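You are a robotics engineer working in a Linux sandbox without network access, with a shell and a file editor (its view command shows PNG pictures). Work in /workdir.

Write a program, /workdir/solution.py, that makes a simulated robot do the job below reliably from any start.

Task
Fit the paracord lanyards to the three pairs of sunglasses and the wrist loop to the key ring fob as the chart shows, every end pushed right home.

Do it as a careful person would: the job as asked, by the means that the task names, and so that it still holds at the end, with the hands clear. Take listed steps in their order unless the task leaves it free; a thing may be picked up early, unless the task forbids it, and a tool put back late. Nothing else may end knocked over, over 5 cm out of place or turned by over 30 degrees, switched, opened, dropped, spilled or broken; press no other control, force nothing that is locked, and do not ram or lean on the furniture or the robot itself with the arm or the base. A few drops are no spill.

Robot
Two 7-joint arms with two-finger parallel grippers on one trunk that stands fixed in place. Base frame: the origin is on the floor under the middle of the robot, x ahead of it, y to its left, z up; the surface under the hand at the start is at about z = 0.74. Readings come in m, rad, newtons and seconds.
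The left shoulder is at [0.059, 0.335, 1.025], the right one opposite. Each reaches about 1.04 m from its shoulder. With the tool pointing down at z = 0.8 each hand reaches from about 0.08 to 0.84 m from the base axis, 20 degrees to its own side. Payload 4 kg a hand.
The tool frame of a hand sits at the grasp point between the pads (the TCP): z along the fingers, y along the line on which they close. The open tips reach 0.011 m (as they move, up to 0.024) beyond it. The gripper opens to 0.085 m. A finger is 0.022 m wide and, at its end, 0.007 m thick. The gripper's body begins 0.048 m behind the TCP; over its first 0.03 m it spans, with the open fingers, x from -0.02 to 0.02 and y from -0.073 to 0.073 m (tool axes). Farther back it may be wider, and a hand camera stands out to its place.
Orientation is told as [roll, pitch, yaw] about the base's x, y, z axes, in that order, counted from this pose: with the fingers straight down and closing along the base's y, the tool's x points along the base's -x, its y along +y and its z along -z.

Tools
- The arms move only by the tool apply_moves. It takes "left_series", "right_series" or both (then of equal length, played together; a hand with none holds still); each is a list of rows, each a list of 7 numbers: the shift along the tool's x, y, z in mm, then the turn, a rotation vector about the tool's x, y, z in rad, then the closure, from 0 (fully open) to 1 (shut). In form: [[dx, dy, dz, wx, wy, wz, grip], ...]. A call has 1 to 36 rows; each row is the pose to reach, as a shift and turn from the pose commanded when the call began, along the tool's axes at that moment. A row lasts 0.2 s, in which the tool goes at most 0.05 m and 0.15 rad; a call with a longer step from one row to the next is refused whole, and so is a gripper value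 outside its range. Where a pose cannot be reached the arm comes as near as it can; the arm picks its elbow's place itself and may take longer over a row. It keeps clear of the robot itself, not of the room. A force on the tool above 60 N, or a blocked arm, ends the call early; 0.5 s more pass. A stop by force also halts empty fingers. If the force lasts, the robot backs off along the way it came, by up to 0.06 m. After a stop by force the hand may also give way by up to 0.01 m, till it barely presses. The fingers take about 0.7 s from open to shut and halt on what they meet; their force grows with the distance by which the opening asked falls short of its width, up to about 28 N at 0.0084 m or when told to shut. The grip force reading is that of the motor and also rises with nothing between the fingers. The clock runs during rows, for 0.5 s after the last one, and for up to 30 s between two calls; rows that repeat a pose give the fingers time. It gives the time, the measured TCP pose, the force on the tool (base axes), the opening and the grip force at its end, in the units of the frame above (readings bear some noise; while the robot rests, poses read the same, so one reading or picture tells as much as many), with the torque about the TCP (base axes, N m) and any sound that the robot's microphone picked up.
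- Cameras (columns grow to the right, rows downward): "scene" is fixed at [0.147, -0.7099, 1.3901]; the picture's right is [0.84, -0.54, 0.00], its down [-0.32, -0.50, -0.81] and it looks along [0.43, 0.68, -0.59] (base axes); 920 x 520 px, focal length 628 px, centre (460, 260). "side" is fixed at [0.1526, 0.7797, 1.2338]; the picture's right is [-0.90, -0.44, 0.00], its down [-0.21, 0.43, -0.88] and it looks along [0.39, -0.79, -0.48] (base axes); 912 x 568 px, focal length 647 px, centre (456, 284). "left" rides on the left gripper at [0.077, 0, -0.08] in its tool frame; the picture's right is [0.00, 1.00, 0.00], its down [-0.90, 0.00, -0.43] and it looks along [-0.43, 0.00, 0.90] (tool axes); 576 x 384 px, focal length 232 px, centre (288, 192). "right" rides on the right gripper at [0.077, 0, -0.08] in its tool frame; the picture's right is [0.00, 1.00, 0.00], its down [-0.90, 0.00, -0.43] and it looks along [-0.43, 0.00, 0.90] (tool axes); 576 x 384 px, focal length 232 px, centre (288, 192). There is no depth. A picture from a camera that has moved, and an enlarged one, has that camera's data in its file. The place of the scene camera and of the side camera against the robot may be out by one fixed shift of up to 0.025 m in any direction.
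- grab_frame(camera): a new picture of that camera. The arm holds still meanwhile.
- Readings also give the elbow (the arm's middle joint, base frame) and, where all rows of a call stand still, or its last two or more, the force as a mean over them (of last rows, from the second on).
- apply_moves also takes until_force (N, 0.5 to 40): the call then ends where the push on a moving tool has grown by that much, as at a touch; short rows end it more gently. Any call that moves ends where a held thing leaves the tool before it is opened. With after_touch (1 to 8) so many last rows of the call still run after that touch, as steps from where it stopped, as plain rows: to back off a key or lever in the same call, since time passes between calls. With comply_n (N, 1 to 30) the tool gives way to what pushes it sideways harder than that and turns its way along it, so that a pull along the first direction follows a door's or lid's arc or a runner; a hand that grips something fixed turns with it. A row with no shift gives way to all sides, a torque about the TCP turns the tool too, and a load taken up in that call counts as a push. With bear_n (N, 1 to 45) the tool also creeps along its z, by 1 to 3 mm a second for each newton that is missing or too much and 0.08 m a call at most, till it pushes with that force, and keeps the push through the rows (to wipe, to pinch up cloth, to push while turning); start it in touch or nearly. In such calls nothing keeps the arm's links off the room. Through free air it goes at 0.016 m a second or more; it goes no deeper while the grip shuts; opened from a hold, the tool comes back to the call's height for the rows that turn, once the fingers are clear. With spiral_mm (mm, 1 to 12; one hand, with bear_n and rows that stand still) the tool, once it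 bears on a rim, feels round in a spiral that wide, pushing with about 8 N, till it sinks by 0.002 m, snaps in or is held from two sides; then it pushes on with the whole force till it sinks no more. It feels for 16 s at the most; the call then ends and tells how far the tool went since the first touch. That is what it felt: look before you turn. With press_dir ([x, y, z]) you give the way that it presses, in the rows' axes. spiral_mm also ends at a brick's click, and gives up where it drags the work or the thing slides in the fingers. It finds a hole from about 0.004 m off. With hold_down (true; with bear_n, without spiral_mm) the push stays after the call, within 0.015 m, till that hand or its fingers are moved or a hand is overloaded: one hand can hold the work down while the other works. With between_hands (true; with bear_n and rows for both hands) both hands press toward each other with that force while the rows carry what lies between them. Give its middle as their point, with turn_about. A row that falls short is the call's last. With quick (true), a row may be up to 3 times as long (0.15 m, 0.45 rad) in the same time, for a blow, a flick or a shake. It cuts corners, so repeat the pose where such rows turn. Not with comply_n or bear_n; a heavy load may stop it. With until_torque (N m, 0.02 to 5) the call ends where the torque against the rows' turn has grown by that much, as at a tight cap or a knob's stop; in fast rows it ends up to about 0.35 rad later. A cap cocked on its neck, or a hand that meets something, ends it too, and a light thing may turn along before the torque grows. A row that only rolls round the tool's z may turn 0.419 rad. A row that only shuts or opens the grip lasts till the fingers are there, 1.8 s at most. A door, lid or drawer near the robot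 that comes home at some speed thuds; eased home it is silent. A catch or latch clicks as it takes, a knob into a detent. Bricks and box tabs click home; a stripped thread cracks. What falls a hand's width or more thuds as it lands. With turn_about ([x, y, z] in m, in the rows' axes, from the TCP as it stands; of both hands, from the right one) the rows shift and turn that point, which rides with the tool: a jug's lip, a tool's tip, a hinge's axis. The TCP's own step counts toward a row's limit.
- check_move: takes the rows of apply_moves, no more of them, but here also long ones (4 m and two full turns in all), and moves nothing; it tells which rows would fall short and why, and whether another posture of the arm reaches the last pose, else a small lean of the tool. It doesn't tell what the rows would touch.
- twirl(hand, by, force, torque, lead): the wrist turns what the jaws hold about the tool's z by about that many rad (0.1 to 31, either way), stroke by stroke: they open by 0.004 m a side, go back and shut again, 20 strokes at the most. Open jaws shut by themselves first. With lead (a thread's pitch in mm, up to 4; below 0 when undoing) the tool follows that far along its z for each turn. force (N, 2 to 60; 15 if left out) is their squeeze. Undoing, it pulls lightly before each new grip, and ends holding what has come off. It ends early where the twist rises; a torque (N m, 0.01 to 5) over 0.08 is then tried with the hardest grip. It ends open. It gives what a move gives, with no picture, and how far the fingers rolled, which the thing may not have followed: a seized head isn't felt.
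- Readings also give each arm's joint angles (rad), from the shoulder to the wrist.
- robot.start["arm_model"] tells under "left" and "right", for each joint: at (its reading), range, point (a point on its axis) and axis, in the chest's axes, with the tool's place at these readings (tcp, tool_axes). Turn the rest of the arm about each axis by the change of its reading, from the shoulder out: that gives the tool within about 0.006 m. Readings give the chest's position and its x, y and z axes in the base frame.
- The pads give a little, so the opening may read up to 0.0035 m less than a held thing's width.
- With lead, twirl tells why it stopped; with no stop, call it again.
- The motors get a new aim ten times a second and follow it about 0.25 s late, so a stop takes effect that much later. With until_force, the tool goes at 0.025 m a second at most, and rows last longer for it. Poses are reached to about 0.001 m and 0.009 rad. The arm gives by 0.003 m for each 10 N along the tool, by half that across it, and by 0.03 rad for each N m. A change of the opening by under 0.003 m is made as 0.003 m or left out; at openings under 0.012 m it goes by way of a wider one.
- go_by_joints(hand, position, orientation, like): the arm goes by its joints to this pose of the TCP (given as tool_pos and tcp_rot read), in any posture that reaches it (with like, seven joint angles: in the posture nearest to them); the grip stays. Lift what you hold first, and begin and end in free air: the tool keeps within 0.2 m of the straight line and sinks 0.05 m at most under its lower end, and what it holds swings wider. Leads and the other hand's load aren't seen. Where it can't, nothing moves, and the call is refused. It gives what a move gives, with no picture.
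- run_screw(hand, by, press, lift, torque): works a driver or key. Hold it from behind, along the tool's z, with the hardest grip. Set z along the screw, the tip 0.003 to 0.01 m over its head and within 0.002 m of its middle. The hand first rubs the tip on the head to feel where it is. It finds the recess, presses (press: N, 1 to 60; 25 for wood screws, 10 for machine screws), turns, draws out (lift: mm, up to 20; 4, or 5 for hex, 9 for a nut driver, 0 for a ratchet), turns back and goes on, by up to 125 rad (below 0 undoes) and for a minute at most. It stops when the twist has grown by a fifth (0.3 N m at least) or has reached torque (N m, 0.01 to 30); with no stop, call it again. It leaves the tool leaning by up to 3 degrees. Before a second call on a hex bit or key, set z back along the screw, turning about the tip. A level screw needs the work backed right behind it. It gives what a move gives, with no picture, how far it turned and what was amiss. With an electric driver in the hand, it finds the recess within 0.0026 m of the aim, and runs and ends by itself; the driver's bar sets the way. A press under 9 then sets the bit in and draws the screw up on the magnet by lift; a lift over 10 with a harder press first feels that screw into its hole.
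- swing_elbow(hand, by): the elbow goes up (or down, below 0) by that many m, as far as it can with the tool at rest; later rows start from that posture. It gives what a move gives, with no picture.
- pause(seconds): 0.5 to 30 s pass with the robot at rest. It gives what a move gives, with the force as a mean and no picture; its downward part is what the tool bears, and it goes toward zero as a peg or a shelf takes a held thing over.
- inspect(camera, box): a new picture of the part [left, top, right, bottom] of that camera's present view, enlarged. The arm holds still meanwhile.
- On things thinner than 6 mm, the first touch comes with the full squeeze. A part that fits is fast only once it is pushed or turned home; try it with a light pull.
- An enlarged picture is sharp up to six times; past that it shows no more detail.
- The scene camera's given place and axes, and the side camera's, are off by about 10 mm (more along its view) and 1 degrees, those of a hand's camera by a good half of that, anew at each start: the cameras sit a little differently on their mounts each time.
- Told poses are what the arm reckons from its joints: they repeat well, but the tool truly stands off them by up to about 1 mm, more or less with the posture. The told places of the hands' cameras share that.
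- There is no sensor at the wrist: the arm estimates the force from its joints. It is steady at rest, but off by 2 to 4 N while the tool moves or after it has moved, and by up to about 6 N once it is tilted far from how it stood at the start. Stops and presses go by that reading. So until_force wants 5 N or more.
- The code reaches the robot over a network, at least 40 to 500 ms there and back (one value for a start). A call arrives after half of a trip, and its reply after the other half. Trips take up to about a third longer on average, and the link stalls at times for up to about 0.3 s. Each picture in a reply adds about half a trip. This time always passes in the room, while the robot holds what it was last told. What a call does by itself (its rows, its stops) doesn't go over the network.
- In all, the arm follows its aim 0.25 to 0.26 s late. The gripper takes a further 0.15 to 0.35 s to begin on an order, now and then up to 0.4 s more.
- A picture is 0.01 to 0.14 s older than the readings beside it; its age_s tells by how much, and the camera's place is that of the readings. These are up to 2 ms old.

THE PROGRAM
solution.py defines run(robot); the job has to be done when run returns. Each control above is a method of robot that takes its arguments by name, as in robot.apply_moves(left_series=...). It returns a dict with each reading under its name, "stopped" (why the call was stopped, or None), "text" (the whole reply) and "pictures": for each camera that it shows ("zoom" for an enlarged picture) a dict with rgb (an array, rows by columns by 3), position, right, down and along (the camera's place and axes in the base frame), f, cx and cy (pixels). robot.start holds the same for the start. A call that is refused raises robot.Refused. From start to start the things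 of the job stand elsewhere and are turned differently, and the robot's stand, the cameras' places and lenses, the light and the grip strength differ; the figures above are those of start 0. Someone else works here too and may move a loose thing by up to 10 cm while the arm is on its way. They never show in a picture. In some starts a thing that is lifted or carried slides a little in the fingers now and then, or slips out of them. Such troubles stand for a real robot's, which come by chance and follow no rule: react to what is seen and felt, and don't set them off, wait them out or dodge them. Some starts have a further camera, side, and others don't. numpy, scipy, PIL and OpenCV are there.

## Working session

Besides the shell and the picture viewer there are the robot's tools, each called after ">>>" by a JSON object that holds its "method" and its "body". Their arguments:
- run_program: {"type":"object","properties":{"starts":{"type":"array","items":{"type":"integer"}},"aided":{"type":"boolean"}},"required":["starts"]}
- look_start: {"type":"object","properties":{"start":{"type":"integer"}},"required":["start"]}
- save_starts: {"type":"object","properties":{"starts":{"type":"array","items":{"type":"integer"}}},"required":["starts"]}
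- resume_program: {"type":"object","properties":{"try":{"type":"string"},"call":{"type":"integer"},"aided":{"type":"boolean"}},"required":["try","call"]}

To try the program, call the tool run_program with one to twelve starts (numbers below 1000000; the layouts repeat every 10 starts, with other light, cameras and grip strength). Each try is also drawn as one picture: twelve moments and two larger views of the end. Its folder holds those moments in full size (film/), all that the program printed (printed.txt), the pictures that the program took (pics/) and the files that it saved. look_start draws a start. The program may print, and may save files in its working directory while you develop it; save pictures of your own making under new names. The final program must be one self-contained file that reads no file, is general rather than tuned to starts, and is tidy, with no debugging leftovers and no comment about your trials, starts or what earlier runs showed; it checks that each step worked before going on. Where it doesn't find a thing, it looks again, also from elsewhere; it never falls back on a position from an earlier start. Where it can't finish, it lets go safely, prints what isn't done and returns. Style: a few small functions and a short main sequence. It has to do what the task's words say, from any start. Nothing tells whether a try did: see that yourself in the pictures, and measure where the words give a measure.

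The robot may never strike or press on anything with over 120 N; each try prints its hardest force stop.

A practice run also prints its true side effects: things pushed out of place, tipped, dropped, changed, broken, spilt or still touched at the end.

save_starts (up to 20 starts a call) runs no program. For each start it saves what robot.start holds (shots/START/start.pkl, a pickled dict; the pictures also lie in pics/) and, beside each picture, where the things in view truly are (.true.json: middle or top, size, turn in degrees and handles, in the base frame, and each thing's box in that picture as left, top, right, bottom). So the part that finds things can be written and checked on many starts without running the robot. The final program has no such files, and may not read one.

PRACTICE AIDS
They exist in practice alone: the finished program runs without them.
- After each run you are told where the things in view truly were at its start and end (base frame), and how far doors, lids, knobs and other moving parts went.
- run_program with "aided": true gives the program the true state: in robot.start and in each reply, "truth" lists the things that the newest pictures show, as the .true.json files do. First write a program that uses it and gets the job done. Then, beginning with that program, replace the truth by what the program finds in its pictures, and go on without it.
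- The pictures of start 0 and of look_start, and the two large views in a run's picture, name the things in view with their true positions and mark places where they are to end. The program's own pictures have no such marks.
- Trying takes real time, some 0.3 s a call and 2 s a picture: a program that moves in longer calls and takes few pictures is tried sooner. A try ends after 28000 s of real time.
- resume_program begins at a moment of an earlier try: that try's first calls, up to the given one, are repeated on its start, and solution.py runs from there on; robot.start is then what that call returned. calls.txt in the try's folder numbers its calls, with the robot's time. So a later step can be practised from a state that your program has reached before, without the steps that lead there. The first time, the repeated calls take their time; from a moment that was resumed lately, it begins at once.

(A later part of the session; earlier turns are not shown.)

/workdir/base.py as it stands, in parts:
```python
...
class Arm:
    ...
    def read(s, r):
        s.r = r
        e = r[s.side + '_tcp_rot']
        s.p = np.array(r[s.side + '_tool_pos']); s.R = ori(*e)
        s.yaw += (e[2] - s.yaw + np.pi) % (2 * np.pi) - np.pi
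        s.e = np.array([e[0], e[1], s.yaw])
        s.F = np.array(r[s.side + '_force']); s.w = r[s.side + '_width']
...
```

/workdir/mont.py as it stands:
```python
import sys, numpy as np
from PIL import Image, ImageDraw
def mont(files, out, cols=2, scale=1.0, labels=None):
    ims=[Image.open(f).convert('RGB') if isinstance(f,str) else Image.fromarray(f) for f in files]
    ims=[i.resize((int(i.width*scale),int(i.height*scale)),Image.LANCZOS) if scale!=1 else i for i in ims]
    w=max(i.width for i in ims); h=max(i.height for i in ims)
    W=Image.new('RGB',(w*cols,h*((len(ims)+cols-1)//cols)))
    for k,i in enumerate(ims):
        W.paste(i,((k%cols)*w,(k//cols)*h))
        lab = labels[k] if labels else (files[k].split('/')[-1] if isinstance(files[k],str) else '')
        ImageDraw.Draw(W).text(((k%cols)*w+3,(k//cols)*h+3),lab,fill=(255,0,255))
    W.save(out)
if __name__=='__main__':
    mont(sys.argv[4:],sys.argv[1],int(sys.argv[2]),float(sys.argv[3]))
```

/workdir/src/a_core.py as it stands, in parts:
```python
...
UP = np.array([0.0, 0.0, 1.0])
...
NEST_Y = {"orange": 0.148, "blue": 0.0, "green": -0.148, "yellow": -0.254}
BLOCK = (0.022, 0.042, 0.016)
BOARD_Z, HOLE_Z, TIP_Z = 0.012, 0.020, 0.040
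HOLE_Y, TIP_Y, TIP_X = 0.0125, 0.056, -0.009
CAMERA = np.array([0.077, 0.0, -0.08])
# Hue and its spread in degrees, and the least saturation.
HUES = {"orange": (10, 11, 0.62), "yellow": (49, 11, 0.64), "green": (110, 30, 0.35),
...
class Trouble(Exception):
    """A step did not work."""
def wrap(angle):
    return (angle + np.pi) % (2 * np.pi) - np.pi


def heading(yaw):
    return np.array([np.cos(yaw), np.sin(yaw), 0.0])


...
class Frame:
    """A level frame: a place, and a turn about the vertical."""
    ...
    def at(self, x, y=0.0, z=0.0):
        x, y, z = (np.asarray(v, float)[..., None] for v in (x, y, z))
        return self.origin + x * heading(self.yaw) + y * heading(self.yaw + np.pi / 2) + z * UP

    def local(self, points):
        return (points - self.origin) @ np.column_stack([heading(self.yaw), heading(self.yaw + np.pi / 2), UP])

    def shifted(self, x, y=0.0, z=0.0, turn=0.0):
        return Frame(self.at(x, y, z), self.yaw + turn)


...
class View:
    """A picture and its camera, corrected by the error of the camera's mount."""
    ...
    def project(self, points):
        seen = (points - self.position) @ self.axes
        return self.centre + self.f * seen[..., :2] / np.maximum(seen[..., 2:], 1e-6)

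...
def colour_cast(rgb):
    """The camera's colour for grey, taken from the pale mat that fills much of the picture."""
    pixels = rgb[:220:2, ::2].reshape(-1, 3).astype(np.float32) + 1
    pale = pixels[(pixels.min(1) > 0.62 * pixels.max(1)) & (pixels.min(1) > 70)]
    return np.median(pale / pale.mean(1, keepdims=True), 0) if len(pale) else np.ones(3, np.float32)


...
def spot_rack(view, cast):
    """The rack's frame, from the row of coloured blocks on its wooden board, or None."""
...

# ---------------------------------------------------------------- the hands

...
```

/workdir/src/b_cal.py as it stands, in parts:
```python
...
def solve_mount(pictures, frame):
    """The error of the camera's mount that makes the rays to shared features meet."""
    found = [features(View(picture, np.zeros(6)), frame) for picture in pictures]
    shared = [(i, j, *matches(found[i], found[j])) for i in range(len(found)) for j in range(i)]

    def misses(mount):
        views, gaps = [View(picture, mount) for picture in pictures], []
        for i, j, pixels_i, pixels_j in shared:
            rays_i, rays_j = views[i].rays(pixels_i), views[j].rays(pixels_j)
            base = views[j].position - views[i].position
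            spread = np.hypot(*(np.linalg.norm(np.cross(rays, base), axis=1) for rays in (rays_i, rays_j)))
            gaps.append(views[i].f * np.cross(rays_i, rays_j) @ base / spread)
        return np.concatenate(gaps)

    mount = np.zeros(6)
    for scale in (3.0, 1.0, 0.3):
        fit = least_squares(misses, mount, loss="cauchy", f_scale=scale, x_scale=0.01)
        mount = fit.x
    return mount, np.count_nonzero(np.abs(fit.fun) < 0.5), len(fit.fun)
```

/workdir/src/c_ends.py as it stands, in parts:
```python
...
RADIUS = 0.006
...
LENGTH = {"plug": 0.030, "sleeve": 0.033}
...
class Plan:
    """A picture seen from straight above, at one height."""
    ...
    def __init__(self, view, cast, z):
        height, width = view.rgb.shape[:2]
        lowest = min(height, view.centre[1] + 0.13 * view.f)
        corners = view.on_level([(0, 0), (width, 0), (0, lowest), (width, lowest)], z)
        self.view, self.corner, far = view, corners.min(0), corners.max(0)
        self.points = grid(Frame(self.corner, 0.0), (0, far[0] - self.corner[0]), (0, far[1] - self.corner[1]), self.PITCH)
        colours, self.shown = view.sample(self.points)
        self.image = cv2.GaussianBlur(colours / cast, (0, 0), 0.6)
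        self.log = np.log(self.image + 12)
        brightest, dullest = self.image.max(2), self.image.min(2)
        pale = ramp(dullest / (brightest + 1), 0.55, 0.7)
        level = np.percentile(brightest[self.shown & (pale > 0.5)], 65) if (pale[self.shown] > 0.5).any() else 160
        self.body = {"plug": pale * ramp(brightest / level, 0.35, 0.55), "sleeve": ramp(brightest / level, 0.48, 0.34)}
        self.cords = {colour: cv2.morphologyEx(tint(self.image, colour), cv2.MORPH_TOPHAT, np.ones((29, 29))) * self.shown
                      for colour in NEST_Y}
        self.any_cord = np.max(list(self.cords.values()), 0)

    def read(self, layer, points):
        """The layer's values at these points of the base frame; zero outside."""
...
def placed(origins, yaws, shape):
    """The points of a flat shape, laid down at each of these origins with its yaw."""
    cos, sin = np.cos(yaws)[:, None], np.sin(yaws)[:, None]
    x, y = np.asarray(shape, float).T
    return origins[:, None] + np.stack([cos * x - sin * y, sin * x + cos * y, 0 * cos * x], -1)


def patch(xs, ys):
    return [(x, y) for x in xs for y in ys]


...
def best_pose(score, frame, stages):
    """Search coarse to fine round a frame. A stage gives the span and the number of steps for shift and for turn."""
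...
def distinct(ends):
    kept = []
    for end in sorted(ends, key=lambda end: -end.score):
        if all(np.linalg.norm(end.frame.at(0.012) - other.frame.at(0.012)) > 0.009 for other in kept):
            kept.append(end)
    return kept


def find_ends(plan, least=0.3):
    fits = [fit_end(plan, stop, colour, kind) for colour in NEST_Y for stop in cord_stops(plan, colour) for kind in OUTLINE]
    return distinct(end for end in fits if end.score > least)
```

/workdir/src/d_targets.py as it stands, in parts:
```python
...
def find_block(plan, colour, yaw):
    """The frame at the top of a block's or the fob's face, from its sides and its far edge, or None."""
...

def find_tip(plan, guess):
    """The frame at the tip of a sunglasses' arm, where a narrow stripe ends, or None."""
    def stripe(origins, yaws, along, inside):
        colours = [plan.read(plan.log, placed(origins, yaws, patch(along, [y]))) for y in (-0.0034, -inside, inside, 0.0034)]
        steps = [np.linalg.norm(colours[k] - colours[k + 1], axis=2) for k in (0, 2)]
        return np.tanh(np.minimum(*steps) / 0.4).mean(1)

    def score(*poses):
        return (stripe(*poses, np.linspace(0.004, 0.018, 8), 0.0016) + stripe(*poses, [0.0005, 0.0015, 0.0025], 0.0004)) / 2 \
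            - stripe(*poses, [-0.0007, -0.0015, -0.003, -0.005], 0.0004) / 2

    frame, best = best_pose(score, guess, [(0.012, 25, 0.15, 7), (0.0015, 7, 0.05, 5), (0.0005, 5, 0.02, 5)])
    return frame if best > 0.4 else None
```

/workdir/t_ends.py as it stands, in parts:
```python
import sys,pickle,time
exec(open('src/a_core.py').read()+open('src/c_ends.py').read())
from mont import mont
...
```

View /workdir/v/m2.png

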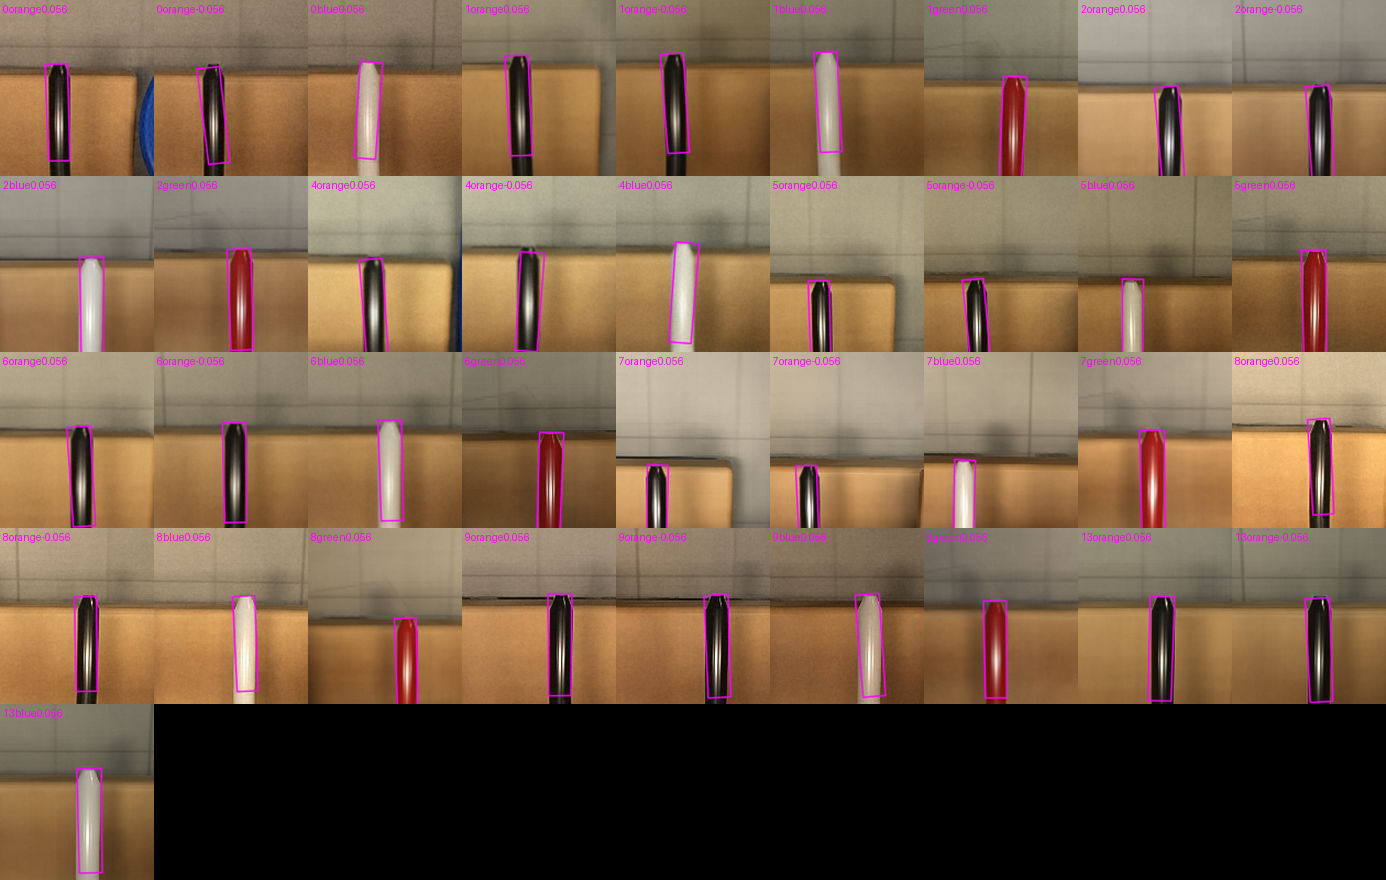

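```bash
cd /workdir && python3 - <<'E'
s=open('src/d_targets.py').read()
i=s.index('def find_tip')
s=s[:i]+'''def find_tip(plan, guess):
    """The frame at the tip of a sunglasses' arm, where a narrow stripe ends, or None."""
    def stripe(origins, yaws, along, inner, outer):
        colours = [plan.read(plan.log, placed(origins, yaws, patch(along, [y]))) for y in (-outer, -inner, inner, outer)]
        steps = [np.linalg.norm(colours[k] - colours[k + 1], axis=2) for k in (0, 2)]
        return np.sqrt(np.minimum(*steps)).mean(1)

    def score(*poses):
        shaft = np.linspace(0.004, 0.016, 7)
        return (stripe(*poses, shaft, 0.0012, 0.0038) + stripe(*poses, shaft, 0.002, 0.003)
                + stripe(*poses, [0.0005, 0.0015, 0.0025], 0.0004, 0.003)
                - stripe(*poses, [-0.0007, -0.0015, -0.003, -0.005], 0.0004, 0.003)) / 3

    frame, best = best_pose(score, guess, [(0.012, 31, 0.08, 3), (0.001, 7, 0.04, 5), (0.0003, 5, 0.015, 3)])
    return frame if best > 0.4 else None
'''
open('src/d_targets.py','w').write(s)
E
python3 t_targets.py | grep -c Tnone;  python3 -c "
import pickle
from mont import mont
ims,lab=pickle.load(open('v/ims.pkl','rb'))
sel=[i for i,l in enumerate(lab) if '.056' in l][:27]
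mont([ims[i][130:270,228:348] for i in sel],'v/m2.png',cols=9,scale=1.2,labels=[lab[i] for i in sel])
"; cat base.py | head -70
```

```text
0
import numpy as np, cv2, pickle, time
from scipy.spatial.transform import Rotation as Rot
np.set_printoptions(precision=4, suppress=True, linewidth=150)
R0 = np.diag([-1.0, 1.0, -1.0])
def ori(roll=0., pitch=0., yaw=0.):
    return Rot.from_euler('xyz', [roll, pitch, yaw]).as_matrix() @ R0
LOG = []
class Arm:
    def __init__(s, robot, side):
        s.robot, s.side = robot, side
        s.sg = 1 if side == 'left' else -1
        s.yaw = 0.
        s.read(robot.start); s.cp, s.ce = s.p.copy(), s.e.copy()
        s.grip = 0.0 if s.w > 0.08 else 1.0
    def read(s, r):
        s.r = r
        e = r[s.side + '_tcp_rot']
        s.p = np.array(r[s.side + '_tool_pos']); s.R = ori(*e)
        s.yaw += (e[2] - s.yaw + np.pi) % (2 * np.pi) - np.pi
        s.e = np.array([e[0], e[1], s.yaw])
        s.F = np.array(r[s.side + '_force']); s.w = r[s.side + '_width']
    def go(s, p=None, yaw=None, pitch=0., roll=0., w=None, step=0.04, turn=0.13, hold=0, **kw):
        p = s.cp if p is None else np.asarray(p, float)
        e = np.array([roll, pitch, s.ce[2] if yaw is None else yaw])
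        if w is not None: s.grip = 1 - w / 0.085
        n = int(max(1, np.ceil(np.linalg.norm(p - s.cp) / step), np.ceil(np.linalg.norm(e - s.ce) / turn)))
        if n > 20 and np.linalg.norm(e - s.ce) > 2.5:
            s.go((p + s.cp) / 2, (e[2] + s.ce[2]) / 2, step=step, turn=turn)
            return s.go(p, e[2], pitch, roll, step=step, turn=turn, hold=hold, **kw)
        R = ori(*s.ce)
        rows = [[*(R.T @ (p - s.cp) * 1000 * k / n), *Rot.from_matrix(R.T @ ori(*(s.ce + (e - s.ce) * k / n))).as_rotvec(), s.grip] for k in range(1, n + 1)]
        rows += [rows[-1]] * hold
        r = s.robot.apply_moves(**{s.side + '_series': [[float(v) for v in q] for q in rows]}, **kw)
        s.yaw = e[2]
        s.read(r)
        s.cp, s.ce = (s.p.copy(), s.e.copy()) if r['stopped'] or 'bear_n' in kw else (p.copy(), e.copy())
        return r
    def say(s, tag):
        extra = [l for l in s.r['text'].split('\n') if not l.startswith(('left', 'right', 'chest', 't:'))]
        print(tag, s.p, ((s.cp - s.p) * 1000).round(1), 'F', s.F, 'w', s.w, extra)
    def shot(s, box=None):
        pic = s.robot.grab_frame(camera=s.side)['pictures'][s.side] if box is None else s.robot.inspect(camera=s.side, box=box)['pictures']['zoom']
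        LOG.append(pic)
        return pic
def zoom(robot, cam, pic, P, z):
    d = np.array(P) - pic['position']
    u = pic['cx'] + pic['f'] * d @ pic['right'] / (d @ pic['along']); v = pic['cy'] + pic['f'] * d @ pic['down'] / (d @ pic['along'])
    H, W = pic['rgb'].shape[:2]
    w, h = W / z, H / z
    l = int(np.clip(u - w / 2, 0, W - w)); t = int(np.clip(v - h / 2, 0, H - h))
    LOG.append(robot.inspect(camera=cam, box=[l, t, int(l + w), int(t + h)])['pictures']['zoom'])
    return LOG[-1]
def save(name, pic):
    pickle.dump(pic, open(name + '.pkl', 'wb'))
```

View /workdir/v/m2.png

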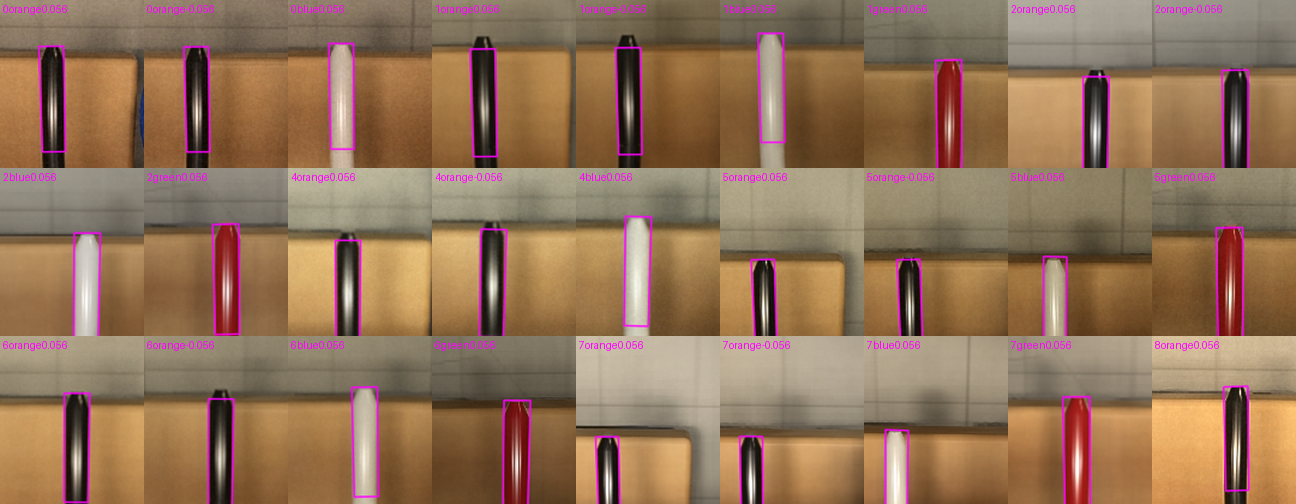

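```bash
cd /workdir && python3 - <<'E'
s=open('src/a_core.py').read()
i=s.index('# ---------------------------------------------------------------- the hands')
open('src/a_core.py','w').write(s[:i].rstrip()+'\n')
E
cat > src/e_hand.py <<'E'


# ---------------------------------------------------------------- the hands

def tool_axes(roll, pitch, yaw):
    return Rotation.from_euler("xyz", [roll, pitch, yaw]).as_matrix() @ np.diag([-1.0, 1.0, -1.0])


class Hand:
    """One arm with its gripper and camera. A pose is x, y, z, roll, pitch and an unwrapped yaw."""

    def __init__(self, robot, side):
        self.robot, self.side = robot, side
        self.out = 1 if side == "left" else -1
        self.shoulder = np.array(robot.start["chest position"]) + [0.059, 0.335 * self.out, 0]
        self.reply = robot.start
        self.aim = np.array([*self.read("tool_pos"), *self.read("tcp_rot")])
        self.opening = OPEN
        self.mount = np.zeros(6)
        self.rack = None
        self.first_picture, self.first_pose = robot.start["pictures"][side], self.aim.copy()
        self.cast = colour_cast(self.first_picture["rgb"])

    def read(self, name):
        return np.array(self.reply[f"{self.side}_{name}"])

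    @property
    def place(self):
        return self.read("tool_pos")

    def wrist_yaw(self, yaw):
        """The same heading, within the range that this wrist turns through."""
        return self.out * ((self.out * yaw + 0.5) % (2 * np.pi) - 0.5)

    def reaches(self, place, yaw, pitch=0.0):
        wrist = place - 0.31 * tool_axes(0, pitch, yaw)[:, 2]
        return np.linalg.norm(wrist - self.shoulder) < 0.695

    def play(self, poses, **options):
        axes = tool_axes(*self.aim[3:])
        rows = [[*(1000 * axes.T @ (pose[:3] - self.aim[:3])),
                 *Rotation.from_matrix(axes.T @ tool_axes(*pose[3:])).as_rotvec(),
                 1 - self.opening / 0.085] for pose in poses]
        self.reply = self.robot.apply_moves(**{f"{self.side}_series": np.array(rows).tolist()}, **options)
        self.aim = poses[-1].copy()
        turn_left = wrap(self.aim[3:] - self.read("tcp_rot"))
        short = np.abs(turn_left).max() > 0.06 or "out of reach" in self.reply["text"]
        if short:
            self.aim[3:] -= turn_left
        if short or self.reply["stopped"]:
            self.aim[:3] = self.place
        return not (short or self.reply["stopped"])

    def move(self, place, yaw=None, roll=0.0, pitch=0.0, step=0.035, rest=0, **options):
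        """Go in a straight line; tells whether the hand got there."""
        goal = np.array([*place, roll, pitch, self.aim[5] if yaw is None else yaw])
        turn = np.linalg.norm(goal[3:] - self.aim[3:])
        count = int(max(1, np.ceil(np.linalg.norm(goal[:3] - self.aim[:3]) / step), np.ceil(turn / 0.13)))
        poses = [*np.linspace(self.aim, goal, count + 1)[1:], *[goal] * rest]
        batch = 20 if turn > 2.5 else 36
        return all(self.play(poses[k:k + batch], **options) for k in range(0, len(poses), batch))

    def shift(self, offset, **options):
        return self.move(self.aim[:3] + offset, None, *self.aim[3:5], **options)

    def grip(self, opening):
        self.opening = opening
        self.play([self.aim])

    def travel(self, place, yaw, roll=0.0, pitch=0.0):
        """Go above the things on the table, and round the chart that stands behind the rack."""
        start, goal = self.rack.local(self.aim[:3]), self.rack.local(place)
        if start[2] < CLEAR_Z:
            self.shift((CLEAR_Z - start[2]) * UP)
        near, far = sorted([start, goal], key=lambda point: point[0])
        if far[0] > 0.08 and abs(far[1] - near[1]) > 0.08:
            self.move(self.rack.at(min(near[0], 0.05), far[1], max(near[2], CLEAR_Z)), (self.aim[5] + yaw) / 2)
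        return self.move(place, yaw, roll, pitch, rest=1)

    def hover(self, spot, height, back, roll=0.0):
        """Bring the camera this high over a spot and this far behind it, leaning as far as the reach needs."""
        for pitch in LEANS:
            place = spot.origin + tool_axes(roll, pitch, spot.yaw) @ ([back, 0, -height] - CAMERA)
            if self.reaches(place, spot.yaw, pitch):
                break
        return self.travel(place, spot.yaw, roll, pitch)

    def look(self, at=None, zoom=1.0):
        """A new picture, enlarged round a point if one is given."""
        if at is None:
            return View(self.robot.grab_frame(camera=self.side)["pictures"][self.side], self.mount)
        as_at_first = self.first_pose[:3] + tool_axes(*self.first_pose[3:]) @ tool_axes(*self.aim[3:]).T @ (at - self.place)
        whole = View(self.first_picture, self.mount)
        full = np.array(whole.rgb.shape[1::-1])
        size = (full / zoom).round()
        corner = np.clip(whole.project(as_at_first) - size / 2, 0, full - size).round()
        box = [int(v) for v in (*corner, *(corner + size))]
        return View(self.robot.inspect(camera=self.side, box=box)["pictures"]["zoom"], self.mount)

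    def study(self, spot, height=0.17, back=0.05, zoom=2.5):
        """The plan of what lies round a spot, at the spot's level."""
        self.hover(spot, height, back)
        return Plan(self.look(spot.origin, zoom), self.cast, spot.origin[2])

    def park(self):
        place = np.array([0.45, 0.36 * self.out, 1.05])
        return self.travel(place, 0.0) if self.rack else self.move(place, 0.0)
E
cat > src/f_setup.py <<'E'


# ---------------------------------------------------------------- getting to know the rack

def find_rack(hands):
    """Look from high up till both hands see the rack at one place."""
    for x, y in ((0.55, 0.12), (0.48, 0.05), (0.58, 0.22), (0.42, 0.18)):
        found = []
        for hand in hands:
            hand.move(np.array([x, y * hand.out, 1.08]), 0.0, rest=1)
            found.append(spot_rack(hand.look(), hand.cast))
            hand.park()
        if all(found) and np.linalg.norm(found[0].origin - found[1].origin) < 0.05:
            return found
    raise Trouble("the rack is not in sight")


def calibrate(hand):
    """Find the error of the camera's mount from several views of the rack's end."""
    centre, pictures = hand.rack.shifted(0.02, BOARD_Y[hand.out] - 0.04 * hand.out), []
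    for x, y, height, roll, turn in ((0, 0, 0.24, 0, 0), (-0.06, -0.07, 0.21, 0, 0), (-0.02, 0.07, 0.27, 0, 0),
                                     (0, 0, 0.25, -0.4, 0), (0, 0, 0.24, 0, 1.57), (0, 0, 0.24, 0, 3.14)):
        hand.hover(centre.shifted(x, y * hand.out, 0, turn * hand.out), height, 0.05, roll * hand.out)
        pictures.append(hand.look().picture)
    hand.mount, agreeing = solve_mount(pictures, centre)
    if agreeing < 60:
        raise Trouble(f"the {hand.side} camera could not be calibrated")


def see_block(hand, colour):
    """The frame at the top of a block's face, or the fob's."""
    nest = hand.rack.shifted(BLOCK[0] / 2, NEST_Y[colour], BOARD_Z + BLOCK[2])
    for ahead, height, zoom in ((0, 0.17, 2.5), (0.03, 0.24, 2.0), (0.0, 0.30, 1.5)):
        block = find_block(hand.study(nest.shifted(ahead), height, zoom=zoom), colour, nest.yaw)
        if block:
            return block
    raise Trouble(f"the {colour} block is not in sight")


def measure_rack(hand):
    """Set the rack's frame right: its level by touching the table, its place by two blocks."""
    spots = [hand.rack.shifted(x, y * hand.out) for y in (0.08, 0.14, 0.02) for x in (-0.08, -0.11, -0.05)]
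    survey = Survey(hand, spots[:1])
    spot = min(spots, key=survey.crowding)
    hand.travel(spot.at(0, 0, 0.06), spot.yaw)
    if hand.shift(-0.06 * UP, step=0.002, until_force=6):
        raise Trouble("the table is not where it should be")
    hand.rack.origin[2] = hand.place[2] - FINGER
    colour = "orange" if hand.out > 0 else "green"
    blue, other = see_block(hand, "blue").origin, see_block(hand, colour).origin
    across = (other - blue) * hand.out
    hand.rack = Frame(other, np.arctan2(-across[0], across[1])).shifted(0, -NEST_Y[colour], -BOARD_Z - BLOCK[2])
E
cat > src/g_work.py <<'E'


# ---------------------------------------------------------------- choosing what to take

@dataclass(frozen=True)
class Socket:
    """A hole or an arm's tip, with the kind of end that it takes, on the left (1) or the right (-1) of its nest."""
    colour: str
    kind: str
    side: int

    def frame(self, rack):
        x, y, z = (0, HOLE_Y, HOLE_Z) if self.kind == "plug" else (TIP_X, TIP_Y, TIP_Z)
        return rack.shifted(x, NEST_Y[self.colour] + self.side * y, z)

    def __str__(self):
        return f"{'left' if self.side > 0 else 'right'} {self.colour} {self.kind}"


class Survey:
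    """What pictures of several spots show of the table."""

    def __init__(self, hand, spots):
        self.rack = hand.rack
        self.plans = [hand.study(spot.shifted(0, 0, RADIUS), 0.28, zoom=2) for spot in spots]
        self.ends = distinct(end for plan in self.plans for end in find_ends(plan))

    def cord(self, colour, points):
        return np.max([plan.read(plan.cords[colour], points) for plan in self.plans], 0)

    def crowding(self, frame, own=None, inner=0.0, outer=0.03):
        """The share of two strips beside the frame's origin that other things take up."""
        ys = np.linspace(inner, outer, 8)
        points = frame.at(np.linspace(-0.012, 0.012, 13)[:, None], np.r_[ys, -ys][None])
        taken = np.max([plan.read(plan.clutter, points) for plan in self.plans], 0)
        for end in self.ends:
            if end is not own:
                x, y, _ = end.frame.local(points).transpose(2, 0, 1)
                taken[(x > 0) & (x < LENGTH[end.kind]) & (np.abs(y) < RADIUS)] = 1
        return taken.mean()


def hand_fits(rack, frame):
    """Whether a hand that grips here stays off the board, the sunglasses and the chart."""
    def within(shape, x_span, y_span):
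        x, y, _ = rack.local(frame.at(*np.transpose(shape))).T
        return ((x > x_span[0]) & (x < x_span[1]) & (y > y_span[0]) & (y < y_span[1])).any()

    return not (within(patch([-0.012, 0.012], [-0.018, 0.018]), (-0.005, 0.17), (BOARD_Y[-1], BOARD_Y[1]))
                or within(patch([-0.015, 0.015], [-0.04, 0.04]), (-0.012, 0.17), (-0.222, 0.222))
                or within(patch([-0.11, -0.03, 0.05], [-0.075, 0, 0.075]), (0.17, 1), (-0.30, 0.235)))


def grip_frame(end):
    return end.frame.shifted(HOLD[end.kind])


def pickable(hand, survey, end):
    grip = grip_frame(end)
    return (hand.reaches(grip.at(0, 0, 0.1), grip.yaw) and hand_fits(hand.rack, grip)
            and survey.crowding(grip, end, 0.008, 0.017) < 0.02)


def follow(survey, colour, frame):
    """Frames along a cord, 4 mm apart, going backward from a place where it stops."""
    turns, path = np.linspace(-0.45, 0.45, 19), [frame.shifted(0, turn=np.pi)]
    probe, gap = patch([0.002, 0.004, 0.007, 0.010], [-0.001, 0.001]), 0
    while len(path) < 75 and gap < 4:
        here = path[-1]
        scores = survey.cord(colour, placed(np.tile(here.origin, (len(turns), 1)), here.yaw + turns, probe)).mean(1)
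        best = np.argmax(scores - 0.5 * turns ** 2)
        gap = gap + 1 if scores[best] < 0.35 else 0
        path.append(here.shifted(0, turn=turns[best]).shifted(0.004))
    return path[:len(path) - gap]


# ---------------------------------------------------------------- handling the cords

def take_end(hand, seen):
    """Look closely at an end and grip it. Gives the height of the tool over the end's axis."""
    spot = grip_frame(seen)
    plan = hand.study(Frame(spot.origin, hand.wrist_yaw(spot.yaw)), 0.18, CAMERA[0], zoom=3)
    same = [end for end in find_ends(plan) if (end.colour, end.kind) == (seen.colour, seen.kind)
            and np.linalg.norm(end.frame.origin - seen.frame.origin) < 0.008]
    if not same:
        raise Trouble(f"the {seen.colour} {seen.kind} is no longer where it lay")
    grip = grip_frame(same[0])
    hand.move(grip.at(0, 0, 0.06), hand.aim[5] + wrap(grip.yaw - hand.aim[5]))
    if not hand.move(grip.at(0, 0, FINGER - 0.004), step=0.005, rest=1, until_force=8):
        raise Trouble(f"something is in the way at the {seen.colour} {seen.kind}")
    hand.grip(0)
    check_hold(hand)
    return hand.place[2] - grip.origin[2]


def check_hold(hand):
    if abs(hand.read("width") - 2 * RADIUS) > 0.002:
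        raise Trouble("the end is not between the fingers")


def lay_out(hand, landing, place):
    """Lift the held cord clear of the others, and lay it down from the landing spot to the place."""
    rack = hand.rack
    x, y, _ = rack.local(hand.aim[:3])
    hand.shift(0.1 * UP)
    while not hand.reaches(rack.at(x, y, HANG_Z), 0.0):
        x -= 0.01
    hand.move(rack.at(x, y, HANG_Z))
    hand.travel(landing.at(0.04, 0, HANG_Z), rack.yaw)
    hand.shift(0 * UP, rest=5)
    hand.move(landing.at(0.04, 0, HANG_Z - 0.04), step=0.015)
    hand.move(place, step=0.015)


def push_home(hand, start, kind):
    """Push the held end on till it stands firm; it is home if it snapped."""
    if not hand.move(start.origin, start.yaw, step=0.005, rest=1, until_force=8):
        raise Trouble(f"something is in the way of the {kind}")
    check_hold(hand)
    hand.shift(0.042 * heading(start.yaw), step=0.0012, until_force=20)
    if "snap" not in hand.reply["text"]:
        hand.move(start.origin, step=0.005)
        raise Trouble(f"the {kind} did not snap home")
    hand.grip(OPEN)
    hand.shift(0.04 * UP, step=0.015)


def put_down(hand):
    """Lay what the hand holds on the table in front of the rack, and rise."""
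    if hand.opening < OPEN and hand.read("width") > 0.002:
        x, y, z = hand.rack.local(hand.aim[:3])
        spot = hand.rack.shifted(np.clip(x, -0.1, -0.065), y)
        hand.move(spot.at(0, 0, max(z, 0.05)), step=0.015)
        hand.move(spot.at(0, 0, 0.05), step=0.02)
        hand.move(spot.at(0, 0, FINGER + 0.002), step=0.005, until_force=8)
    hand.grip(OPEN)
    hand.shift(0.04 * UP, step=0.015)


# ---------------------------------------------------------------- the fob

def seat_fob(hand):
    """See that the fob sits in its cradle, whose stops take the push of the plugs."""
    cradle = hand.rack.shifted(0, NEST_Y["yellow"], BOARD_Z + BLOCK[2])
    for sideways in (0, 0.001, -0.001, 0.002, -0.002, 0, 0):
        fob = see_block(hand, "yellow")
        if np.linalg.norm(fob.origin - cradle.origin) < 0.0025 and abs(wrap(fob.yaw - cradle.yaw)) < 0.05:
            return fob
        grip = np.array([BLOCK[0] / 2, 0, FINGER - 0.005])
        hand.opening = 0.032
        hand.travel(fob.at(*grip) + 0.04 * UP, fob.yaw - np.pi / 2)
        hand.move(fob.at(*grip), step=0.005, rest=1, until_force=8)
        hand.grip(0)
        if abs(hand.read("width") - BLOCK[0]) < 0.003:
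            hand.shift(0.018 * UP, step=0.01)
            hand.move(cradle.at(*grip + [0, sideways, 0.018]), cradle.yaw - np.pi / 2, step=0.01, rest=1)
            hand.shift(-0.022 * UP, step=0.001, until_force=7)
        hand.grip(0.032)
        hand.shift(0.04 * UP, step=0.015)
        hand.opening = OPEN
    raise Trouble("the fob does not go into its cradle")


# ---------------------------------------------------------------- the job

def see_socket(hand, socket):
    """The frame at the mouth of a hole, or at an arm's tip."""
    nominal = socket.frame(hand.rack)
    if socket.kind == "plug":
        block = seat_fob(hand) if socket.colour == "yellow" else see_block(hand, socket.colour)
        return block.shifted(0, socket.side * HOLE_Y, -BLOCK[2] / 2)
    for height, back in ((0.17, 0.06), (0.21, 0.09)):
        tip = find_tip(hand.study(nominal, height, back, zoom=3), nominal)
        if tip:
            return Frame(tip.origin, nominal.yaw)
    raise Trouble(f"the tip for the {socket} is not in sight")


def fit_first_end(hand, sockets):
    """Take a loose cord by one end and push that home. Gives its socket and where the other end came down."""
    rack, edge = hand.rack, BOARD_Y[hand.out]
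    survey = Survey(hand, [rack.shifted(x, edge + y * hand.out) for x, y in ((-0.08, -0.12), (-0.08, 0.1), (0.1, 0.1))])
    choices = [(end, socket) for end in survey.ends for socket in sockets
               if (end.colour, end.kind) == (socket.colour, socket.kind) and pickable(hand, survey, end)]
    if not choices:
        raise Trouble(f"no {sockets[0].colour} end lies free")
    end, socket = min(choices, key=lambda choice: np.linalg.norm(choice[0].frame.origin - choice[1].frame(rack).origin)
                      + 0.15 * sockets.index(choice[1]))
    mouth = see_socket(hand, socket)
    y = rack.local(mouth.origin)[1]
    landing = rack.shifted(-0.09, y + 0.2 * hand.out)
    start = mouth.shifted(HOLD[end.kind] - LENGTH[end.kind] - GAP, 0, take_end(hand, end))
    lay_out(hand, landing, start.at(-0.01, 0, 0.02))
    push_home(hand, start, end.kind)
    return socket, landing


def fit_second_end(hand, socket, first, landing):
    """Push the free end of a half-fitted cord home."""
    mouth = see_socket(hand, socket)
    survey = Survey(hand, [landing])
    ends = [end for end in survey.ends if (end.colour, end.kind) == (socket.colour, socket.kind)
            and np.linalg.norm(end.frame.origin - first.frame(hand.rack).origin) > 0.05]
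    if not ends:
        raise Trouble(f"the {socket} is not in sight")
    end = min(ends, key=lambda end: np.linalg.norm(end.frame.origin - landing.origin))
    if not pickable(hand, survey, end):
        raise Trouble(f"the {socket} does not lie free")
    start = mouth.shifted(HOLD[end.kind] - LENGTH[end.kind] - GAP, 0, take_end(hand, end))
    hand.shift(0.05 * UP, step=0.015)
    hand.move(start.at(-0.01, 0, 0.02), start.yaw, step=0.015)
    push_home(hand, start, end.kind)


def persist(step, hand, *arguments):
    """Try a step several times, letting go safely after each failure."""
    for tries_left in reversed(range(3)):
        try:
            return step(hand, *arguments)
        except Trouble as trouble:
            print(f"{hand.side} hand: {trouble}")
            put_down(hand)
            if not tries_left:
                raise


def cords_of(hand):
    """The pairs of sockets that this hand fits, from the middle of the rack outward."""
    out = hand.out
    for colour in ("blue", "orange") if out > 0 else ("green",):
        yield [Socket(colour, "sleeve", -out), Socket(colour, "plug", -out)]
        yield [Socket(colour, "plug", out), Socket(colour, "sleeve", out)]
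    if out < 0:
        yield [Socket("yellow", "plug", -out), Socket("yellow", "plug", out)]


def run(robot):
    hands = [Hand(robot, "left"), Hand(robot, "right")]
    for hand in hands:
        hand.park()
    for hand, rack in zip(hands, find_rack(hands)):
        hand.rack = rack
        calibrate(hand)
        measure_rack(hand)
        if hand.out < 0:
            seat_fob(hand)
        for sockets in cords_of(hand):
            try:
                first, landing = persist(fit_first_end, hand, sockets)
                persist(fit_second_end, hand, sockets[1 - sockets.index(first)], first, landing)
            except Trouble as trouble:
                print("Not done:", trouble)
        hand.park()
E
python3 - <<'E'
s=open('/workdir/src/a_core.py').read()
s=s.replace('''CAMERA = np.array([0.077, 0.0, -0.08])
''','''BOARD_Y = {1: 0.22, -1: -0.286}
CAMERA = np.array([0.077, 0.0, -0.08])
FINGER = 0.0237
OPEN = 0.018
CLEAR_Z, HANG_Z = 0.11, 0.34
LEANS = (0.0, -0.1, -0.2, -0.3, -0.4, -0.5)
HOLD = {"plug": 0.0045, "sleeve": 0.013}
GAP = 0.006
''')
open('/workdir/src/a_core.py','w').write(s)
s=open('/workdir/src/b_cal.py').read()
s=s.replace("return mount, np.count_nonzero(np.abs(fit.fun) < 0.5), len(fit.fun)","return mount, np.count_nonzero(np.abs(fit.fun) < 0.5)")
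open('/workdir/src/b_cal.py','w').write(s)
s=open('/workdir/src/c_ends.py').read()
s=s.replace('''        self.any_cord = np.max(list(self.cords.values()), 0)
''','''        self.any_cord = np.max(list(self.cords.values()), 0)
        self.clutter = np.maximum(self.any_cord, cv2.morphologyEx(self.body["sleeve"], cv2.MORPH_TOPHAT, np.ones((45, 45))))
''').replace("least=0.3","least=0.6")
open('/workdir/src/c_ends.py','w').write(s)
E
cat > src/z_debug.py <<'E'


# ================= development only
import pickle, time, sys
np.set_printoptions(precision=1, suppress=True, linewidth=200)
LOG = open('log.txt', 'w')
STATE = {'pic': 0, 'call': 0}
def log(*a): print(*a, file=LOG, flush=True)
_print = print
def print(*a, **k):
    _print(*a, **k)
    if 'file' not in k: _print('!!', *a, file=LOG, flush=True)
def loc(hand, p): return (hand.rack.local(p) if hand.rack else p) * 1000
_play = Hand.play
def play(self, poses, **o):
    t0 = self.reply['t']; ok = _play(self, poses, **o); STATE['call'] += 1
    extra = [l for l in self.reply['text'].split('\n') if not l.startswith(('left', 'right', 'chest', 't:'))]
    if not ok or o or extra or self.opening == 0:
        log(f"   c{STATE['call']} t{self.reply['t']:.0f} {sys._getframe(2).f_code.co_name[:6]}", self.side[0], loc(self, self.place), 'err', loc(self, poses[-1][:3]) - loc(self, self.place), f"yaw{self.aim[5]:.2f} w{self.read('width')*1000:.1f} F", self.read('force'), '' if ok else f"NOT OK q={self.read('joint angles')}", *extra)
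    return ok
Hand.play = play
_look = Hand.look
def look(self, *a, **k):
    v = _look(self, *a, **k); STATE['call'] += 1; STATE['pic'] += 1; v.n = STATE['call']
    return v
Hand.look = look
_study = Hand.study
def study(self, spot, *a, **k):
    p = _study(self, spot, *a, **k)
    cv2.imwrite(f"d{p.view.n:03d}_{sys._getframe(1).f_code.co_name.strip('<>')}.jpg", p.view.rgb[..., ::-1], [1, 92])
    META[p.view.n] = ({k: v for k, v in p.view.picture.items() if k != 'rgb'}, self.mount, self.cast, spot.origin[2], (self.rack.origin.copy(), self.rack.yaw))
    pickle.dump(META, open('meta.pkl', 'wb'))
    return p
META = {}
Hand.study = study
def show(hand, r):
    if isinstance(r, Frame): return f"F{loc(hand, r.origin)}{np.degrees(wrap(r.yaw - hand.rack.yaw)):.0f}"
    if isinstance(r, End): return f"{r.colour[0]}{r.kind[0]}{loc(hand, r.frame.origin)[:2].round().astype(int)}{np.degrees(wrap(r.frame.yaw - hand.rack.yaw)):.0f}/{r.score:.2f}"
    if isinstance(r, (tuple, list)): return '(' + ', '.join(show(hand, x) for x in r) + ')'
    if isinstance(r, float): return f'{r * 1000:.1f}'
    if isinstance(r, np.ndarray): return str(loc(hand, r))
    return str(r) if not isinstance(r, Survey) else 'survey'
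def traced(name):
    f = globals()[name]
    def g(hand, *a, **k):
        log(f"c{STATE['call']} > {name}", show(hand, a))
        r = f(hand, *a, **k)
        if r is not None: log(f"c{STATE['call']} < {name}", show(hand, r))
        if name in ('calibrate', 'measure_rack'): log('mount', hand.mount * 1000, 'rack', hand.rack.origin * 1000, np.degrees(hand.rack.yaw))
        return r
    globals()[name] = g
for n in ('calibrate', 'measure_rack', 'see_socket', 'see_block', 'take_end', 'lay_out', 'push_home', 'put_down', 'seat_fob', 'fit_first_end', 'fit_second_end', 'tow', 'take_cord', 'is_home'):
    if n in globals(): traced(n)
_sinit = Survey.__init__
def sinit(self, hand, spots):
    _sinit(self, hand, spots)
    log('survey', [p.view.n for p in self.plans], *[show(hand, e) + f"c{self.crowding(grip_frame(e), e, 0.008, 0.017):.2f}" + ('' if pickable(hand, self, e) else 'X') for e in self.ends])
Survey.__init__ = sinit
_run = run
def run(robot):
    t0 = time.process_time()
    _run(robot)
    h = Hand(robot, 'left')
    for cam in ('scene',):
        cv2.imwrite('end_scene.jpg', robot.inspect(camera=cam, box=[150, 130, 750, 520])['pictures']['zoom']['rgb'][..., ::-1])
    log('cpu', time.process_time() - t0)
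E
cat > build.sh <<'E'
#!/bin/bash
cd /workdir
cat src/[a-y]_*.py > solution.py
[ "$1" = final ] || cat src/z_debug.py >> solution.py
python3 -c "import ast;ast.parse(open('solution.py').read())" && wc -l solution.py
E
chmod +x build.sh; ./build.sh; python3 -c "
import pickle;d=pickle.load(open('shots/0/start.pkl','rb'));print(d.keys())"
```

```text
838 solution.py
dict_keys(['stopped', 'text', 't', 'left_tool_pos', 'left_tcp_rot', 'left_force', 'left_ft_torque', 'left_width', 'left_grasp_force', 'left_joint angles', 'left_elbow', 'right_tool_pos', 'right_tcp_rot', 'right_force', 'right_ft_torque', 'right_width', 'right_grasp_force', 'right_joint angles', 'right_elbow', 'chest position', 'chest axes', 'pictures', 'arm_model'])
```

>>> {"method": "run_program", "body": {"starts": [2,6]}}

```text
start 2: the program ran to its end; ended at 628 s after 352 calls; force stops 0; side effects: none; picture: runs/010_start2/film.png
truly, at the start (base frame, m): orange lanyard cord middle [0.556, 0.392, 0.743]; orange cord sleeve middle [0.707, 0.383, 0.746], turned -92.0 degrees; orange cord plug middle [0.407, 0.395, 0.746], turned -92.0 degrees; orange lanyard cord middle [0.633, 0.244, 0.743]; orange cord plug middle [0.484, 0.246, 0.746], turned -91.0 degrees; orange cord sleeve middle [0.784, 0.241, 0.746], turned -91.0 degrees; blue lanyard cord middle [0.555, 0.335, 0.743]; blue cord sleeve middle [0.704, 0.313, 0.746], turned -99.0 degrees; blue cord plug middle [0.408, 0.359, 0.746], turned -99.0 degrees; blue lanyard cord middle [0.623, 0.275, 0.743]; blue cord plug middle [0.474, 0.274, 0.746], turned -90.0 degrees; blue cord sleeve middle [0.773, 0.275, 0.746], turned -90.0 degrees; green lanyard cord middle [0.599, -0.287, 0.743]; green cord sleeve middle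 [0.75, -0.294, 0.746], turned -93.0 degrees; green cord plug middle [0.45, -0.279, 0.746], turned -93.0 degrees; green lanyard cord middle [0.541, -0.315, 0.743]
truly, at the end (base frame, m): orange lanyard cord middle [0.45, 0.261, 0.757]; orange cord sleeve middle [0.452, 0.369, 0.757], turned 88.0 degrees; orange cord plug middle [0.521, 0.173, 0.76], turned 91.0 degrees; orange lanyard cord middle [0.453, 0.226, 0.756]; orange cord plug middle [0.521, 0.148, 0.76], turned 93.0 degrees; orange cord sleeve middle [0.462, 0.332, 0.757], turned 91.0 degrees; blue lanyard cord middle [0.468, 0.115, 0.747]; blue cord sleeve middle [0.476, 0.232, 0.747], turned 64.0 degrees; blue cord plug middle [0.521, 0.025, 0.76], turned 91.0 degrees; blue lanyard cord middle [0.481, 0.1, 0.745]; blue cord plug middle [0.521, 0.0, 0.76], turned 92.0 degrees; blue cord sleeve middle [0.481, 0.212, 0.746], turned 79.0 degrees; green lanyard cord middle [0.485, -0.238, 0.746]; green cord sleeve middle [0.461, -0.332, 0.746], turned 37.0 degrees; green cord plug middle [0.521, -0.122, 0.76], turned 90.0 degrees; green lanyard cord middle [0.541, -0.314, 0.743]
left hand: the right blue sleeve is not in sight
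left hand: the right blue sleeve is not in sight
left hand: the right blue sleeve is not in sight
Not done: the right blue sleeve is not in sight
left hand: the left blue sleeve is not in sight
left hand: the left blue sleeve is not in sight
left hand: the left blue sleeve is not in sight
Not done: the left blue sleeve is not in sight
left hand: the right orange sleeve is not in sight
left hand: the right orange sleeve is not in sight
left hand: the right orange sleeve is not in sight
Not done: the right orange sleeve is not in sight
left hand: the left orange sleeve is not in sight
left hand: the left orange sleeve is not in sight
left hand: the left orange sleeve is not in sight
Not done: the left orange sleeve is not in sight
right hand: the left green sleeve is not in sight
right hand: the left green sleeve is not in sight
right hand: the left green sleeve is not in sight
Not done: the left green sleeve is not in sight
right hand: no green end lies free
right hand: no green end lies free
right hand: no green end lies free
Not done: no green end lies free

start 6: the program ran to its end; ended at 647 s after 388 calls; force stops 0; side effects: none; picture: runs/010_start6/film.png
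truly, at the start (base frame, m): orange lanyard cord middle [0.736, 0.337, 0.743]; orange cord sleeve middle [0.887, 0.332, 0.746], turned -91.0 degrees; orange cord plug middle [0.587, 0.337, 0.746], turned -91.0 degrees; orange lanyard cord middle [0.665, 0.403, 0.743]; orange cord plug middle [0.516, 0.402, 0.746], turned -90.0 degrees; orange cord sleeve middle [0.816, 0.403, 0.746], turned -90.0 degrees; blue lanyard cord middle [0.612, 0.378, 0.743]; blue cord sleeve middle [0.762, 0.365, 0.746], turned -96.0 degrees; blue cord plug middle [0.464, 0.395, 0.746], turned -96.0 degrees; blue lanyard cord middle [0.67, 0.311, 0.743]; blue cord plug middle [0.521, 0.315, 0.746], turned -92.0 degrees; blue cord sleeve middle [0.82, 0.304, 0.746], turned -92.0 degrees; green lanyard cord middle [0.657, -0.299, 0.743]; green cord sleeve middle [0.797, -0.352, 0.746], turned -111.0 degrees; green cord plug middle [0.518, -0.245, 0.746], turned -111.0 degrees; green lanyard cord middle [0.676, -0.301, 0.743]
truly, at the end (base frame, m): orange lanyard cord middle [0.504, 0.18, 0.753]; orange cord sleeve middle [0.57, 0.15, 0.779], turned 95.0 degrees; orange cord plug middle [0.571, 0.199, 0.76], turned 90.0 degrees; orange lanyard cord middle [0.496, 0.31, 0.755]; orange cord plug middle [0.522, 0.223, 0.746], turned 95.0 degrees; orange cord sleeve middle [0.523, 0.414, 0.757], turned 91.0 degrees; blue lanyard cord middle [0.493, 0.168, 0.747]; blue cord sleeve middle [0.486, 0.285, 0.748], turned 102.0 degrees; blue cord plug middle [0.571, 0.075, 0.76], turned 91.0 degrees; blue lanyard cord middle [0.502, 0.148, 0.745]; blue cord plug middle [0.571, 0.05, 0.76], turned 91.0 degrees; blue cord sleeve middle [0.491, 0.265, 0.746], turned 107.0 degrees; green lanyard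 cord middle [0.511, -0.153, 0.746]; green cord sleeve middle [0.524, -0.259, 0.749], turned 109.0 degrees; green cord plug middle [0.572, -0.073, 0.76], turned 90.0 degrees; green lanyard cord middle [0.51, -0.163, 0.747]
left hand: the right blue sleeve is not in sight
left hand: the right blue sleeve is not in sight
left hand: the right blue sleeve is not in sight
Not done: the right blue sleeve is not in sight
left hand: the left blue sleeve is not in sight
left hand: the left blue sleeve is not in sight
left hand: the left blue sleeve is not in sight
Not done: the left blue sleeve is not in sight
left hand: the plug did not snap home
left hand: no orange end lies free
left hand: no orange end lies free
Not done: no orange end lies free
right hand: the left green sleeve is not in sight
right hand: the left green sleeve is not in sight
right hand: the left green sleeve is not in sight
Not done: the left green sleeve is not in sight
right hand: the right green sleeve is not in sight
right hand: the right green sleeve is not in sight
right hand: the right green sleeve is not in sight
Not done: the right green sleeve is not in sight
```

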